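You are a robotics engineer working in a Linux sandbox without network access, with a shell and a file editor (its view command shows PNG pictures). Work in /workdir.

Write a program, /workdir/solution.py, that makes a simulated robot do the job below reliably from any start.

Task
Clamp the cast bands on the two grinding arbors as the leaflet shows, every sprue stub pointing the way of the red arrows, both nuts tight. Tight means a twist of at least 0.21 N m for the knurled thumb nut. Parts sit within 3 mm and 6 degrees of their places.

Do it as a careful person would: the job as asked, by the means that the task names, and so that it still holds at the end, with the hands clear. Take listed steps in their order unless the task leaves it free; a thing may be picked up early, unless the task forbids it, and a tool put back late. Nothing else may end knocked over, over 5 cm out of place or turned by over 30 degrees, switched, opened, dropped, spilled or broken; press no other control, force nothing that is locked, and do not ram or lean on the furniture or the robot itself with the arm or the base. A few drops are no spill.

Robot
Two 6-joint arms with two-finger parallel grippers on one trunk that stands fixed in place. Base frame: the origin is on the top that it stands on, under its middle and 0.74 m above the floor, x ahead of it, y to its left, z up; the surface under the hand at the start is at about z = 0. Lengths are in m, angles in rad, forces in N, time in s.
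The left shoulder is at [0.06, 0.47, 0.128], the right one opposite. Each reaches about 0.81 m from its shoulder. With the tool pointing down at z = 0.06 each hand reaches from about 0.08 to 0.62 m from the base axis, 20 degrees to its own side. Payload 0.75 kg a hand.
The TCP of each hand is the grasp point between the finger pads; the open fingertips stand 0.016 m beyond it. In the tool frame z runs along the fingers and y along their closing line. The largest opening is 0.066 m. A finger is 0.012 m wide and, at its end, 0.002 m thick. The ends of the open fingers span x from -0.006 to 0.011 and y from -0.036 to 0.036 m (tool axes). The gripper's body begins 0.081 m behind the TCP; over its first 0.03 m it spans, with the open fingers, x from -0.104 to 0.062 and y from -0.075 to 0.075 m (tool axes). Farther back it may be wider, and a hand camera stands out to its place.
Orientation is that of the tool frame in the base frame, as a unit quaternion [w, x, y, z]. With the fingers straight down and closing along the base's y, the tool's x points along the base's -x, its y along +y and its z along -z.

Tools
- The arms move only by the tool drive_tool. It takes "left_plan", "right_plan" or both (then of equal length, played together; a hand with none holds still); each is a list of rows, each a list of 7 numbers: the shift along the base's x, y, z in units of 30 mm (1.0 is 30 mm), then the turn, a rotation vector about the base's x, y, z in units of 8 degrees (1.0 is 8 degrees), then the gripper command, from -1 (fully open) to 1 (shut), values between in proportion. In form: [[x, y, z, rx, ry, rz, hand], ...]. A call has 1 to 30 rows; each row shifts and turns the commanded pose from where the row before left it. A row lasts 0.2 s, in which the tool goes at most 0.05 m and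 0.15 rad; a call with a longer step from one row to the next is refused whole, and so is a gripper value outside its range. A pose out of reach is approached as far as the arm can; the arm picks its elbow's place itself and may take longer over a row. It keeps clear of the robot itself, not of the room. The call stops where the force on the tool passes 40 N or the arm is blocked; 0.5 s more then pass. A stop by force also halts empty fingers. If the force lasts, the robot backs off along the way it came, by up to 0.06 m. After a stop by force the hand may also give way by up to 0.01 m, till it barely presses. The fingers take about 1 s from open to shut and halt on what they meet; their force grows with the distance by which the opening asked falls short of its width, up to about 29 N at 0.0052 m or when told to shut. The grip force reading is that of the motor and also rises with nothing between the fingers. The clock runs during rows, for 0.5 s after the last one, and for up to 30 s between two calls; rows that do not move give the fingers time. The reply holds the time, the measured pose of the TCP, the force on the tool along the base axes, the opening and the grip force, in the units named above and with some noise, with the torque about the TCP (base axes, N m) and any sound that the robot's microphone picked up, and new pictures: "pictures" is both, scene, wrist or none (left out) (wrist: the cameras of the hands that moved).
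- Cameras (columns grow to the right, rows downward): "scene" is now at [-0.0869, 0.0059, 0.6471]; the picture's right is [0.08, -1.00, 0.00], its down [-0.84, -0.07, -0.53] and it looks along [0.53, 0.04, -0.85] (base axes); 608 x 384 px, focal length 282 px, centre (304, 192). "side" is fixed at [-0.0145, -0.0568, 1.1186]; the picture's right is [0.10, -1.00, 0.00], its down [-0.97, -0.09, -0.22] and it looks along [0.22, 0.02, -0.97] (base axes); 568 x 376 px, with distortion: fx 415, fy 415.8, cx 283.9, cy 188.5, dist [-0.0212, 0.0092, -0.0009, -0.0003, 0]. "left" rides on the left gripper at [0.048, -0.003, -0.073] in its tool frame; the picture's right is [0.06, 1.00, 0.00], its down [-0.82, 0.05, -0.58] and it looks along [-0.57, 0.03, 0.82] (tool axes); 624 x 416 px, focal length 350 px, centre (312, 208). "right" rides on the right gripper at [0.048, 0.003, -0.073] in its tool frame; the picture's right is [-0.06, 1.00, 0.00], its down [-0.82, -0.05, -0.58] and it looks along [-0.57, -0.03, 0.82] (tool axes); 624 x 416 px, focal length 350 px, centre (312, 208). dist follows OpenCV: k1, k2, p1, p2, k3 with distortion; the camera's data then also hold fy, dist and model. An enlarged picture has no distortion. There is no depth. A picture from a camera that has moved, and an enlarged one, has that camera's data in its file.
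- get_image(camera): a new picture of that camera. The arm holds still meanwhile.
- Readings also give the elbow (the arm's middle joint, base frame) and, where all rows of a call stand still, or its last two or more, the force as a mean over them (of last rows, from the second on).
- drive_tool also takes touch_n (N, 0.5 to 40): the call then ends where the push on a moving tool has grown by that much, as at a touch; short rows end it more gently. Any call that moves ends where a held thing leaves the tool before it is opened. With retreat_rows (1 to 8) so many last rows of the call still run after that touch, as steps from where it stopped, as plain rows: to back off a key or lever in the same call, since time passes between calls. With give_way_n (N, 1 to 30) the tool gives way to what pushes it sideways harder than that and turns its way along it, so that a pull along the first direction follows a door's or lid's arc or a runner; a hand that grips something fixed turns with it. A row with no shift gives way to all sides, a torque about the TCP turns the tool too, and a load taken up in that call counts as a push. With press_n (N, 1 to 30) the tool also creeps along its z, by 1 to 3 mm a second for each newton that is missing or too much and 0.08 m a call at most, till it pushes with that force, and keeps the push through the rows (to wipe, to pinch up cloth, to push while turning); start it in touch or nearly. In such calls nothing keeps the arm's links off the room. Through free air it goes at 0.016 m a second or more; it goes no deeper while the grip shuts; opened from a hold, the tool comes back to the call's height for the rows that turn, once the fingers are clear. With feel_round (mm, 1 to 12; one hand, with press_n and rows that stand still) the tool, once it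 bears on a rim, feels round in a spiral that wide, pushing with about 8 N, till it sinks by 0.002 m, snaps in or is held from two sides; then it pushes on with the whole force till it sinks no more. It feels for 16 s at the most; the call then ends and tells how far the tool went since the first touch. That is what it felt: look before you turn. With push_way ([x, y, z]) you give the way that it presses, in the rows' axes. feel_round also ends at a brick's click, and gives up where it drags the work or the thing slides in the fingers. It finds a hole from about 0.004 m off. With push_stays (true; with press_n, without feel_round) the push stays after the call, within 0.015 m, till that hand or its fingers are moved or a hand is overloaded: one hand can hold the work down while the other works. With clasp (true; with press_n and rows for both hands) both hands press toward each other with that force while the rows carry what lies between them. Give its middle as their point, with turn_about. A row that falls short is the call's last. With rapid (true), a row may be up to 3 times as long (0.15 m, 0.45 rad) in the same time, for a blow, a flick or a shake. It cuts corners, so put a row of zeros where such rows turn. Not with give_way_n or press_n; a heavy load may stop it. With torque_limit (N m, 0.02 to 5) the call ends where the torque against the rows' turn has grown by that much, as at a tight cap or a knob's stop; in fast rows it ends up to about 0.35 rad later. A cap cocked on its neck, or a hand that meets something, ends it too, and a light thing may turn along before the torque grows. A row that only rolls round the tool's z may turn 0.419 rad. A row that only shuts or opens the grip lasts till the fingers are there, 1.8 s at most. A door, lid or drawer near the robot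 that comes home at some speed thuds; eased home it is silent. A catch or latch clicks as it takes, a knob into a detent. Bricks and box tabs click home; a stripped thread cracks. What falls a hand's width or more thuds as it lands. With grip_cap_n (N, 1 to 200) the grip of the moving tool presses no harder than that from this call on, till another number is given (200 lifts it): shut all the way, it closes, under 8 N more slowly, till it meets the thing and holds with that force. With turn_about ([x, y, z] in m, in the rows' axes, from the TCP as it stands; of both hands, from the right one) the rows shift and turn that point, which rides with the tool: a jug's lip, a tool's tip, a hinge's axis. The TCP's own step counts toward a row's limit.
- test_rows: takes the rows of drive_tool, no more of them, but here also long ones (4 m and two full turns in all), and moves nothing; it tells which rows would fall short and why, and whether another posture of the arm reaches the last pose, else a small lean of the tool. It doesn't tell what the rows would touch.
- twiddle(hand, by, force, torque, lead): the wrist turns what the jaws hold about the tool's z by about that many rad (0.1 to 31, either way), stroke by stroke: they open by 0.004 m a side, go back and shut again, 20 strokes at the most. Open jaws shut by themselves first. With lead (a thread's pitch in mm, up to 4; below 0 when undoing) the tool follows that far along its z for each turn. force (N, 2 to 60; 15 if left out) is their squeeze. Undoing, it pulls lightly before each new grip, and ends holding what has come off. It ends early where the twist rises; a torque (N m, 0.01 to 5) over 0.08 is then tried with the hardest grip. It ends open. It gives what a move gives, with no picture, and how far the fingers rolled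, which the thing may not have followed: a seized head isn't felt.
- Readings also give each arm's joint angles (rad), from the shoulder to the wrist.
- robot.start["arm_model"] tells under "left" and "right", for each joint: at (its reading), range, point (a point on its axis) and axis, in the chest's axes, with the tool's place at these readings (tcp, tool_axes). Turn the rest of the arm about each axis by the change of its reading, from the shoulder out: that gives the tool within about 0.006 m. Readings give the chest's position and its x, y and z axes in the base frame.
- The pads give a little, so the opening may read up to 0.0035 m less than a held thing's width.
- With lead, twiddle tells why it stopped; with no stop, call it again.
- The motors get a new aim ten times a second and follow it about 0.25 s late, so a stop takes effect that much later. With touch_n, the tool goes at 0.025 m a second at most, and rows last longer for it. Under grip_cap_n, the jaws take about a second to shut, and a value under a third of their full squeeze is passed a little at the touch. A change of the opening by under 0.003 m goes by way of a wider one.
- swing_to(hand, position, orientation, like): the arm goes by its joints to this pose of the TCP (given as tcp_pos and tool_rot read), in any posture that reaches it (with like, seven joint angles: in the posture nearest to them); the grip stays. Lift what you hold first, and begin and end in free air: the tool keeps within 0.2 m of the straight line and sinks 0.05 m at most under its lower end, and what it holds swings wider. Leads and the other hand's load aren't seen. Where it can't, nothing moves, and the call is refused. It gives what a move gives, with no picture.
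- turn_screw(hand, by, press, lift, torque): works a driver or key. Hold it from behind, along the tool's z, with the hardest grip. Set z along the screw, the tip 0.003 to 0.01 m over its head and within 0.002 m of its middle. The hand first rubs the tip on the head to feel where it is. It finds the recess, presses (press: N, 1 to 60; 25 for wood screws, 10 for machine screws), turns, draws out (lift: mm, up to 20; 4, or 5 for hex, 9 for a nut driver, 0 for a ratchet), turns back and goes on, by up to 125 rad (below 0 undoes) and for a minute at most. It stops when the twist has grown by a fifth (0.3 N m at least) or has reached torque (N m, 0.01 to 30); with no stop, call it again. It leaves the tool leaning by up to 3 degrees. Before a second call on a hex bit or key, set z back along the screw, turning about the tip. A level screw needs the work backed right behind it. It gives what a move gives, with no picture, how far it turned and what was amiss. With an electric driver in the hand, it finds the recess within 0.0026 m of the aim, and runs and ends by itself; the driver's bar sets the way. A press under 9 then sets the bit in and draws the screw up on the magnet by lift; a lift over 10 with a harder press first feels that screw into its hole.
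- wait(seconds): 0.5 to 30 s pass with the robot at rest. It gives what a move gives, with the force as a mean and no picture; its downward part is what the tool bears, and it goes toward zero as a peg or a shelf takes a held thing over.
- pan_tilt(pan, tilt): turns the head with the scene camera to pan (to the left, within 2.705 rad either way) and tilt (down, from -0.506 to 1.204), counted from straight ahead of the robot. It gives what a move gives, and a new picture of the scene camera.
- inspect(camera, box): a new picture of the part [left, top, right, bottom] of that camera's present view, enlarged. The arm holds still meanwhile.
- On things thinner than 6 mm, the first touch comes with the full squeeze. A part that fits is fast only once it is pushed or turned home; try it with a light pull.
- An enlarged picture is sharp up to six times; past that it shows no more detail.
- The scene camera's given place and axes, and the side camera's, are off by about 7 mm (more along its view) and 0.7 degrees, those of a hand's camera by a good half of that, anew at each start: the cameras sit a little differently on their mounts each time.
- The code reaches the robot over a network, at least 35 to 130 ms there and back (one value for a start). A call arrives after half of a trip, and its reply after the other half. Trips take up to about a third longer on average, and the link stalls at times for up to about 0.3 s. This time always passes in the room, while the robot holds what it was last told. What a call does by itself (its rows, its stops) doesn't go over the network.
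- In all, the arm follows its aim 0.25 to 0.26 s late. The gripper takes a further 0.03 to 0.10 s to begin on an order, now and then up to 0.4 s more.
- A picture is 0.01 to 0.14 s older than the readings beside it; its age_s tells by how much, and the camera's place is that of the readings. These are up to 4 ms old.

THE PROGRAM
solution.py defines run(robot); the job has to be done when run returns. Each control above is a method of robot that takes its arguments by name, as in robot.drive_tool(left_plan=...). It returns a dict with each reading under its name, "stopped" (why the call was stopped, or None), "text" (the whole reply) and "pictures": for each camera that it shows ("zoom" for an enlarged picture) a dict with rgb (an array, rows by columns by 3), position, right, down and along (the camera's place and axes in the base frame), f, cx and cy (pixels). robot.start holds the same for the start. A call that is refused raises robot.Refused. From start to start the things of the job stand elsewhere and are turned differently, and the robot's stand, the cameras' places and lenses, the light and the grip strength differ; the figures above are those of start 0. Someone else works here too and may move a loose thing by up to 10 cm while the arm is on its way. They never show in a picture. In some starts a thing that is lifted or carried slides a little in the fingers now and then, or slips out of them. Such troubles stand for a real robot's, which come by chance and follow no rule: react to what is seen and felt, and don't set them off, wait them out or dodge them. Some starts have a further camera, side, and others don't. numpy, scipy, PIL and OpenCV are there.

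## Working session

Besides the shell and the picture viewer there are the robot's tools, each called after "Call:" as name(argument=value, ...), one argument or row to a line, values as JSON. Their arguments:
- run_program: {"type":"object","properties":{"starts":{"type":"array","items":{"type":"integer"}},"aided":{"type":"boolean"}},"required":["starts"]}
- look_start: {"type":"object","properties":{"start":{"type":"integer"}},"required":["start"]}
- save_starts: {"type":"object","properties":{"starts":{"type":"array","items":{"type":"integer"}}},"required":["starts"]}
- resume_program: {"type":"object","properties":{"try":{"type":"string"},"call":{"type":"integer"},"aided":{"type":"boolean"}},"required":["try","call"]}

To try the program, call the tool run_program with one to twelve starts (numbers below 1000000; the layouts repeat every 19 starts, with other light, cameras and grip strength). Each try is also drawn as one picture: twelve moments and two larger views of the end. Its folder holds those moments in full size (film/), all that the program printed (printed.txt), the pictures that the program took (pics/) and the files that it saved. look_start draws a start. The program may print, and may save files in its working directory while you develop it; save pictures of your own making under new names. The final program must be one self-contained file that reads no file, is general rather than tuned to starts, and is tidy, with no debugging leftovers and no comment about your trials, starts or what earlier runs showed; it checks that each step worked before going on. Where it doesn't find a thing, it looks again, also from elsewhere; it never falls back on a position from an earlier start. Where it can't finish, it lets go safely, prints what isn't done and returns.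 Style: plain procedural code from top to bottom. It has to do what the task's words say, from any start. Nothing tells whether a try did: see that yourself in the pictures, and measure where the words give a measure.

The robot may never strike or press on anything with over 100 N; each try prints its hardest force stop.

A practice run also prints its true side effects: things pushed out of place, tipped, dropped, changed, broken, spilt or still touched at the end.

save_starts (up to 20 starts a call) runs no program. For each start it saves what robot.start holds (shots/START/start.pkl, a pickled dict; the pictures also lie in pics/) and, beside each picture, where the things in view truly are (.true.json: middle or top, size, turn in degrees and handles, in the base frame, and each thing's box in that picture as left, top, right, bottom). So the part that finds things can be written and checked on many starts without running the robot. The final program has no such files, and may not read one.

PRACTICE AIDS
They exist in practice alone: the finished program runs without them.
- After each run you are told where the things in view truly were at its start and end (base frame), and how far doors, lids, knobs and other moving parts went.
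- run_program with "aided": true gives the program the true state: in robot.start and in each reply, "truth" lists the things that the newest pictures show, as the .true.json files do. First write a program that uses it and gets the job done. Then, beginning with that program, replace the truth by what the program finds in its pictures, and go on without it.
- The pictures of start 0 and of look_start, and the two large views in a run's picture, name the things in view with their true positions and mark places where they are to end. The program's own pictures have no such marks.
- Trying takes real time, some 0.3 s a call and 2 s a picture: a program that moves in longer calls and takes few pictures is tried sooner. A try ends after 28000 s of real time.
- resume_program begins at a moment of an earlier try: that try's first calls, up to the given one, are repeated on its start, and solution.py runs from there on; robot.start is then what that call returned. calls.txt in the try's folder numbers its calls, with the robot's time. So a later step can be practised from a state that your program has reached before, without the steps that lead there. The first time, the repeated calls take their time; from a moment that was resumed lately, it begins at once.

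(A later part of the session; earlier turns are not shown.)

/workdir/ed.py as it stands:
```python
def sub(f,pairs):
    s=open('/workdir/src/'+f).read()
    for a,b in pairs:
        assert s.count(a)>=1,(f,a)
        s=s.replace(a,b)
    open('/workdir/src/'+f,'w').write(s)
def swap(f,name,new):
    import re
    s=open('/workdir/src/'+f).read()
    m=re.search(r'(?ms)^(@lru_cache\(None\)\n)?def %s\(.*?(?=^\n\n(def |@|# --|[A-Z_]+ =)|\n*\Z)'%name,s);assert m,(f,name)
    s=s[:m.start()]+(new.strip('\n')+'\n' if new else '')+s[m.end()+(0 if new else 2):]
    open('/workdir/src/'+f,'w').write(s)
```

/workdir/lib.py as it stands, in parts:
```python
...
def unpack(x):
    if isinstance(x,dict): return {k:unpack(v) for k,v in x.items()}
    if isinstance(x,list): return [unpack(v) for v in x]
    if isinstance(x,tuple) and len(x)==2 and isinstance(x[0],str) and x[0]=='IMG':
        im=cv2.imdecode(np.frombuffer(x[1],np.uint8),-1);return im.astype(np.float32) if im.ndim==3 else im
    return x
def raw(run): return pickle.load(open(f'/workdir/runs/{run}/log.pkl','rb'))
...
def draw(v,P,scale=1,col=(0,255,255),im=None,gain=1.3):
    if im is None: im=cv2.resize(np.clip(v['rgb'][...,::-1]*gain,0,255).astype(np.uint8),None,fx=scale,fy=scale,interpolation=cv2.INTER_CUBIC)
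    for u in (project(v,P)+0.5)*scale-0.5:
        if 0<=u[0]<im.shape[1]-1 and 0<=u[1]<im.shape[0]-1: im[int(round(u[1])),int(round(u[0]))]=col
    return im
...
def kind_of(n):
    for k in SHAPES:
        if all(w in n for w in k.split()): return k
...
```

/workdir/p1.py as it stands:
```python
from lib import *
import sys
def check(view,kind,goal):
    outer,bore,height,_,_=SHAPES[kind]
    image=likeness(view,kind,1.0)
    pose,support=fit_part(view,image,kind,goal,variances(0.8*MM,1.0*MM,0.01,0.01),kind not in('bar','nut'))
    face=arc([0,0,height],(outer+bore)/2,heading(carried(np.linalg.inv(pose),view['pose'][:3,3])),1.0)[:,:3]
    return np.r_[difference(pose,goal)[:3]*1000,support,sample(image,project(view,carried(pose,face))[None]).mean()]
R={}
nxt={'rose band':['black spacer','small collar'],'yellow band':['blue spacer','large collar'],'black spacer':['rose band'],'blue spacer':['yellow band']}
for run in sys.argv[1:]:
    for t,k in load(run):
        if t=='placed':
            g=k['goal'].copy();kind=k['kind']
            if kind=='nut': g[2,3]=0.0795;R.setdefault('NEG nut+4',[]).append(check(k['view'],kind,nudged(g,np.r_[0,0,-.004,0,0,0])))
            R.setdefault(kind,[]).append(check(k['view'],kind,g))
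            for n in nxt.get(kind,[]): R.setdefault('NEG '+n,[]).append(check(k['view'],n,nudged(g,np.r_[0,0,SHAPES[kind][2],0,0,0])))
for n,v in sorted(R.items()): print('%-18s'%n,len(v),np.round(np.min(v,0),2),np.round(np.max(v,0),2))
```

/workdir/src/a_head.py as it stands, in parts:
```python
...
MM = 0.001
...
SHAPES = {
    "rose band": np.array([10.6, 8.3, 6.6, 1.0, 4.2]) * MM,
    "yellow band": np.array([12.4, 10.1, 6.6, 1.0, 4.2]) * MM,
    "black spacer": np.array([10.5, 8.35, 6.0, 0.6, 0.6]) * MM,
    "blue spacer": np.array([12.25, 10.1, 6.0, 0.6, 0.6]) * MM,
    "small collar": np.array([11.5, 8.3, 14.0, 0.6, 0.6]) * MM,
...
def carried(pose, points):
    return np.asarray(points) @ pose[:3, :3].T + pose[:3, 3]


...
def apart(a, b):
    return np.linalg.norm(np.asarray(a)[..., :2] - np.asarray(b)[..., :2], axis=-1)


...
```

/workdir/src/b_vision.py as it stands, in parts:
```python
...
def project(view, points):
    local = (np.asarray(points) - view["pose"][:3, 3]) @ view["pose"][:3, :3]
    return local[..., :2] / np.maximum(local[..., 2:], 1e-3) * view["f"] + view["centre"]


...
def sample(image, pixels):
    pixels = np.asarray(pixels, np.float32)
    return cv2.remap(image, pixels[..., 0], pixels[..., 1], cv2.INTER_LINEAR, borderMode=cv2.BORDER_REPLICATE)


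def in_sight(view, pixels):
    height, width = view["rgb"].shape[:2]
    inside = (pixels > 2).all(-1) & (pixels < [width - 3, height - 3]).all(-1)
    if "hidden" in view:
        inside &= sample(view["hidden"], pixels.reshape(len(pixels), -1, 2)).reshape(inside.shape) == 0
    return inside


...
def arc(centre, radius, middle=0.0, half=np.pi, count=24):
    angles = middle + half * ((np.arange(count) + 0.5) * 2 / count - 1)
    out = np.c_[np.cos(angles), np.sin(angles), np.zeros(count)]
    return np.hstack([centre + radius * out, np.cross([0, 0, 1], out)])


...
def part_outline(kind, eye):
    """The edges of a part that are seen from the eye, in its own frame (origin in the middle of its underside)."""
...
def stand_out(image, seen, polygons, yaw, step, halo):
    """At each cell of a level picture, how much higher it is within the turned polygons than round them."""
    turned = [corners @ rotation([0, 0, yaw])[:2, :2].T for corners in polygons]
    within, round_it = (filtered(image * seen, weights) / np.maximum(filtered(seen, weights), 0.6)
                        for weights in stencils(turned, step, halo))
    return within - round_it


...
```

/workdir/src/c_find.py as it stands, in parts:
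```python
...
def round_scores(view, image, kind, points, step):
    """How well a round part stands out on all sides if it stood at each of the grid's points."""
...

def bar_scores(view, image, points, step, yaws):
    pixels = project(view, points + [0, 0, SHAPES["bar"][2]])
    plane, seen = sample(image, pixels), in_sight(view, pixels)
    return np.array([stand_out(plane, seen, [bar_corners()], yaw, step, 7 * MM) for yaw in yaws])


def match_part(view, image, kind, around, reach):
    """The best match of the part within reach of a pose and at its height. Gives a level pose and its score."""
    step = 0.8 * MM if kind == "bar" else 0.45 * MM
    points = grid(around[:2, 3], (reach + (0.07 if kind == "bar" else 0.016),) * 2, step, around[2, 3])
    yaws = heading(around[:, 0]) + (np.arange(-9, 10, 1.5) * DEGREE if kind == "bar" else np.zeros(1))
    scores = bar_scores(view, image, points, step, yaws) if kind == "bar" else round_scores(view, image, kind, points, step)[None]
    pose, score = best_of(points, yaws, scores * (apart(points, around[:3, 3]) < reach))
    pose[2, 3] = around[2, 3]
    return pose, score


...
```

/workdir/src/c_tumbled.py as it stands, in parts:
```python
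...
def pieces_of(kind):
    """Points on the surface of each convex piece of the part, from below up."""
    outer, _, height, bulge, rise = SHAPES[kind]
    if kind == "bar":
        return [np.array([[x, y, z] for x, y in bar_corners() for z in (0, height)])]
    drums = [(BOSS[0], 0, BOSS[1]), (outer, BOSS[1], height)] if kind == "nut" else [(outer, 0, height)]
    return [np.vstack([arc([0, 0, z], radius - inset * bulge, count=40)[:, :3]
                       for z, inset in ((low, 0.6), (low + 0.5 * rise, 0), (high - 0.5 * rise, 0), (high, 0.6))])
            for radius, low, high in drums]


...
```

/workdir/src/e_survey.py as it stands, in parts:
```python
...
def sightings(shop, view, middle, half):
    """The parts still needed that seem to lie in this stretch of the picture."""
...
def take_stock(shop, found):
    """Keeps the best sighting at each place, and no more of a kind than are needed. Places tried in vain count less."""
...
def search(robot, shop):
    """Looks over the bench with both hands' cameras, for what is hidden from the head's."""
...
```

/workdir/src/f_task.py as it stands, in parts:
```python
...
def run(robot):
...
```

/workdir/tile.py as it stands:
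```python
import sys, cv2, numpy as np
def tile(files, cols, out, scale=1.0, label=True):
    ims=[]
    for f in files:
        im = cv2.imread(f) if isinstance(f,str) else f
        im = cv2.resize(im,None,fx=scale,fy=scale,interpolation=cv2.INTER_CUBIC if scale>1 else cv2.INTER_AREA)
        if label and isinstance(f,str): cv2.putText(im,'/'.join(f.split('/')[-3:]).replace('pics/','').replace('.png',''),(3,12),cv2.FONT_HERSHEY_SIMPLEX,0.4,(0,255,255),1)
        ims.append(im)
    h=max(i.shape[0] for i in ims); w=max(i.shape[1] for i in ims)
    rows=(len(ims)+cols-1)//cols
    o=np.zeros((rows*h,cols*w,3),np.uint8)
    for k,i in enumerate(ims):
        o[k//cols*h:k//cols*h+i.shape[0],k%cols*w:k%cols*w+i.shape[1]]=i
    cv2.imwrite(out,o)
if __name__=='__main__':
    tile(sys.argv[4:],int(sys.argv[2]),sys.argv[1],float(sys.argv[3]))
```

```bash
cd /workdir && cat > q4.py <<'E'
from lib import *
import sys
from multiprocessing import Pool
def job(run):
    L=raw(run);it=[i for i,(t,k) in enumerate(L) if t=='truth'][0]
    shop=unpack([k for t,k in L[:it] if t=='shop'][-1]['shop']);shop['arms']=[dict(shoulder=np.array([0.06,s*0.47,0.128])) for s in(1,-1)]
    tiles=[unpack(k) for t,k in L[:it] if t=='tile'][-6:];found=[]
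    for k in tiles: found+=sightings(shop,k['view'],k['middle'],(0.17,0.18))
    take_stock(shop,found);off=L[it][1]['off'];out=[]
    T=[t for t in L[it][1]['t'] if kind_of(t['name']) and 'centre' in t]
    for t in T:
        kind=kind_of(t['name']);c=np.array(t['centre'])+off
        m=[p for p in shop['parts'] if p['kind']==kind and apart(p['pose'][:3,3],c)<0.025];a=[p['score'] for p in found if p['kind']==kind and apart(p['pose'][:3,3],c)<0.025]
        if not m or (10<t['tilt']<170 and len(sys.argv)>1): out.append('%s %s t%d z%d %s %.2f'%('ok' if m else 'MISS',kind,t['tilt'],c[2]*1000,np.round(c[:2]*1000),max(a,default=0)))
    for p in shop['parts']:
        if not any(kind_of(t['name'])==p['kind'] and apart(p['pose'][:3,3],np.array(t['centre'])+off)<0.025 for t in T): out.append('FALSE %s %s %.2f'%(p['kind'],np.round(p['pose'][:2,3]*1000),p['score']))
    return run[9:]+': '+'; '.join(out)
if __name__=='__main__':
    cv2.setNumThreads(1)
    for l in Pool(2).map(job,[r[5:] for r in sorted(glob.glob('runs/018_*'))],1): print(l)
E
OMP_NUM_THREADS=1 python3 q4.py v; python3 - <<'E'
from ed import *
sub('c_find.py',[('''def bar_scores(''','''def blob_scores(view, image, kind, points, step):
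    """How well a patch of the part's colour and size stands out at each of the grid's points, whatever its shape."""
    pixels = project(view, points + [0, 0, SHAPES[kind][2] / 2])
    return stand_out(sample(image, pixels), in_sight(view, pixels), [arc(0, SHAPES[kind][0] + MM)[:, :2]], 0, step, 5 * MM)


def bar_scores(''')])
sub('e_survey.py',[('''        scores = bar_scores(view, image, points, step, yaws) if kind == "bar" else round_scores(view, image, kind, points, step)[None]
''','''        if kind == "bar":
            scores = bar_scores(view, image, points, step, yaws)
        else:
            scores = np.array([round_scores(view, image, kind, points, step), 0.8 * blob_scores(view, image, kind, points, step)])
''')])
E
echo; OMP_NUM_THREADS=1 python3 q4.py v
```

```text
0: ok black spacer t47 z24 [198. 259.] 0.37; MISS black spacer t0 z5 [ 191. -133.] 0.00; ok yellow band t164 z21 [ 268. -224.] 0.36; ok large collar t141 z28 [ 287. -204.] 0.54; MISS nut t146 z16 [263.   5.] 0.00; MISS nut t0 z-729 [-300. -148.] 0.00; FALSE black spacer [ -91. -423.] 0.21
10: ok rose band t49 z24 [222. 268.] 0.47; ok small collar t90 z25 [261. 287.] 0.67; MISS yellow band t19 z27 [306. 242.] 0.00; MISS black spacer t0 z26 [ 178. -133.] 0.26; ok yellow band t42 z23 [ 159. -194.] 0.23; ok rose band t43 z25 [ 248. -138.] 0.36; FALSE black spacer [-100. -391.] 0.28
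11: MISS small collar t90 z25 [274. 137.] 0.34; MISS black spacer t180 z17 [194. 102.] 0.00; ok blue spacer t39 z24 [ 355. -151.] 0.34; MISS large collar t90 z15 [ 431. -283.] 0.35; FALSE rose band [ 368. -211.] 0.55; FALSE small collar [ 420. -273.] 0.41; FALSE large collar [ -97. -450.] 0.32; FALSE black spacer [ -96. -402.] 0.29
13: MISS blue spacer t116 z25 [251. 103.] 0.24; ok small collar t90 z24 [323. 204.] 0.54; ok black spacer t140 z10 [343. 126.] 0.24; ok blue spacer t148 z10 [ 212. -182.] 0.71; ok rose band t15 z27 [ 238. -270.] 0.55; ok large collar t38 z26 [ 255. -330.] 0.57
2: ok rose band t50 z23 [221. 324.] 0.45; ok rose band t50 z25 [242. 219.] 0.46; ok yellow band t38 z24 [181. -96.] 0.25
5: ok rose band t49 z23 [329. 132.] 0.29; ok small collar t90 z25 [387. 245.] 0.50; MISS black spacer t48 z24 [ 141. -173.] 0.00; FALSE black spacer [-66. 423.] 0.21
6: ok small collar t154 z25 [307. 269.] 0.72; ok yellow band t42 z26 [302. 238.] 0.25; ok blue spacer t19 z9 [257. -83.] 0.47; MISS rose band t180 z5 [275. -83.] 0.40; ok large collar t90 z27 [ 251. -192.] 0.60
7: MISS small collar t90 z25 [237. 160.] 0.43; MISS yellow band t90 z13 [ 263. -436.] 0.00; MISS large collar t38 z28 [ 414. -315.] 0.55; ok bar t90 z29 [404. -57.] 0.49; FALSE small collar [ 404. -315.] 0.58; FALSE large collar [231. 160.] 0.31

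0: ok black spacer t47 z24 [198. 259.] 0.37; MISS black spacer t0 z5 [ 191. -133.] 0.00; ok yellow band t164 z21 [ 268. -224.] 0.36; ok large collar t141 z28 [ 287. -204.] 0.54; MISS nut t146 z16 [263.   5.] 0.00; MISS nut t0 z-729 [-300. -148.] 0.00; FALSE black spacer [ -92. -422.] 0.24
10: ok rose band t49 z24 [222. 268.] 0.47; ok small collar t90 z25 [261. 287.] 0.67; ok yellow band t19 z27 [306. 242.] 0.38; MISS black spacer t0 z26 [ 178. -133.] 0.26; ok yellow band t42 z23 [ 159. -194.] 0.28; ok rose band t43 z25 [ 248. -138.] 0.37; FALSE black spacer [-100. -391.] 0.28
11: ok small collar t90 z25 [274. 137.] 0.42; MISS black spacer t180 z17 [194. 102.] 0.00; ok blue spacer t39 z24 [ 355. -151.] 0.34; ok large collar t90 z15 [ 431. -283.] 0.40; FALSE rose band [ 368. -211.] 0.55; FALSE black spacer [ -96. -402.] 0.29
13: MISS blue spacer t116 z25 [251. 103.] 0.27; ok small collar t90 z24 [323. 204.] 0.54; ok black spacer t140 z10 [343. 126.] 0.28; ok blue spacer t148 z10 [ 212. -182.] 0.71; ok rose band t15 z27 [ 238. -270.] 0.55; ok large collar t38 z26 [ 255. -330.] 0.57
2: ok rose band t50 z23 [221. 324.] 0.45; ok rose band t50 z25 [242. 219.] 0.46; ok yellow band t38 z24 [181. -96.] 0.25
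5: ok rose band t49 z23 [329. 132.] 0.29; ok small collar t90 z25 [387. 245.] 0.50; MISS black spacer t48 z24 [ 141. -173.] 0.21; FALSE black spacer [-111.  470.] 0.26
6: ok small collar t154 z25 [307. 269.] 0.72; ok yellow band t42 z26 [302. 238.] 0.25; ok blue spacer t19 z9 [257. -83.] 0.47; MISS rose band t180 z5 [275. -83.] 0.40; ok large collar t90 z27 [ 251. -192.] 0.60
7: MISS small collar t90 z25 [237. 160.] 0.50; ok yellow band t90 z13 [ 263. -436.] 0.24; MISS large collar t38 z28 [ 414. -315.] 0.55; ok bar t90 z29 [404. -57.] 0.49; FALSE small collar [ 404. -315.] 0.58; FALSE large collar [237. 159.] 0.45
```

```bash
cd /workdir && rm -f v/*.png; python3 p1.py 016_start1 016_start4 016_start8 016_start12 016_start16 016_start18 014_start0 014_start1 014_start3; python3 - <<'E'
from lib import *
ims=[]
for run in ('016_start8','016_start1','016_start12'):
  for i,(t,k) in enumerate(raw(run)):
    if t=='placed' and ('spacer' in k['kind']):
        v=unpack(k['view']);T=k['T'];im=draw(v,carried(T,part_outline(k['kind'],carried(np.linalg.inv(T),v['pose'][:3,3]))[:,:3]),0.8,gain=1.5);ims.append(im[:,90:-90])
tile(ims[:8],4,'v/a.png')
E
python3 - <<'E'
import glob,re,collections
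G=collections.defaultdict(list)
for f in glob.glob('/workdir/runs/016_*/trace.txt'):
    for l in open(f):
        if l.startswith('====='): k=' '.join(l.split('[')[0].split()[1:-1])
        m=re.search(r'gap ([\d.]+) ([\d.]+)',l)
        if m and float(m[2])>15 and float(m[1])>0.005: G[k].append(float(m[1])*1000)
for k,v in G.items(): print(k,min(v),max(v))
E
```

```text
rose band 19.7 20.400000000000002
yellow band 23.099999999999998 24.0
black spacer 19.2 20.2
blue spacer 22.5 23.8
small collar 21.5 22.4
large collar 24.7 25.9
bar 24.9 25.5
nut 16.7 27.3Traceback (most recent call last):
  File "/workdir/p1.py", line 12, in <module>
    for t,k in load(run):
               ~~~~^^^^^
  File "/workdir/lib.py", line 12, in load
    def load(run,tags=None): return [(t,unpack(k) if tags is None or t in tags else k) for t,k in raw(run)]
                                                                                                  ~~~^^^^^
  File "/workdir/lib.py", line 11, in raw
    def raw(run): return pickle.load(open(f'/workdir/runs/{run}/log.pkl','rb'))
                                     ~~~~^^^^^^^^^^^^^^^^^^^^^^^^^^^^^^^^^^^^^
FileNotFoundError: [Errno 2] No such file or directory: '/workdir/runs/014_start0/log.pkl'
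```

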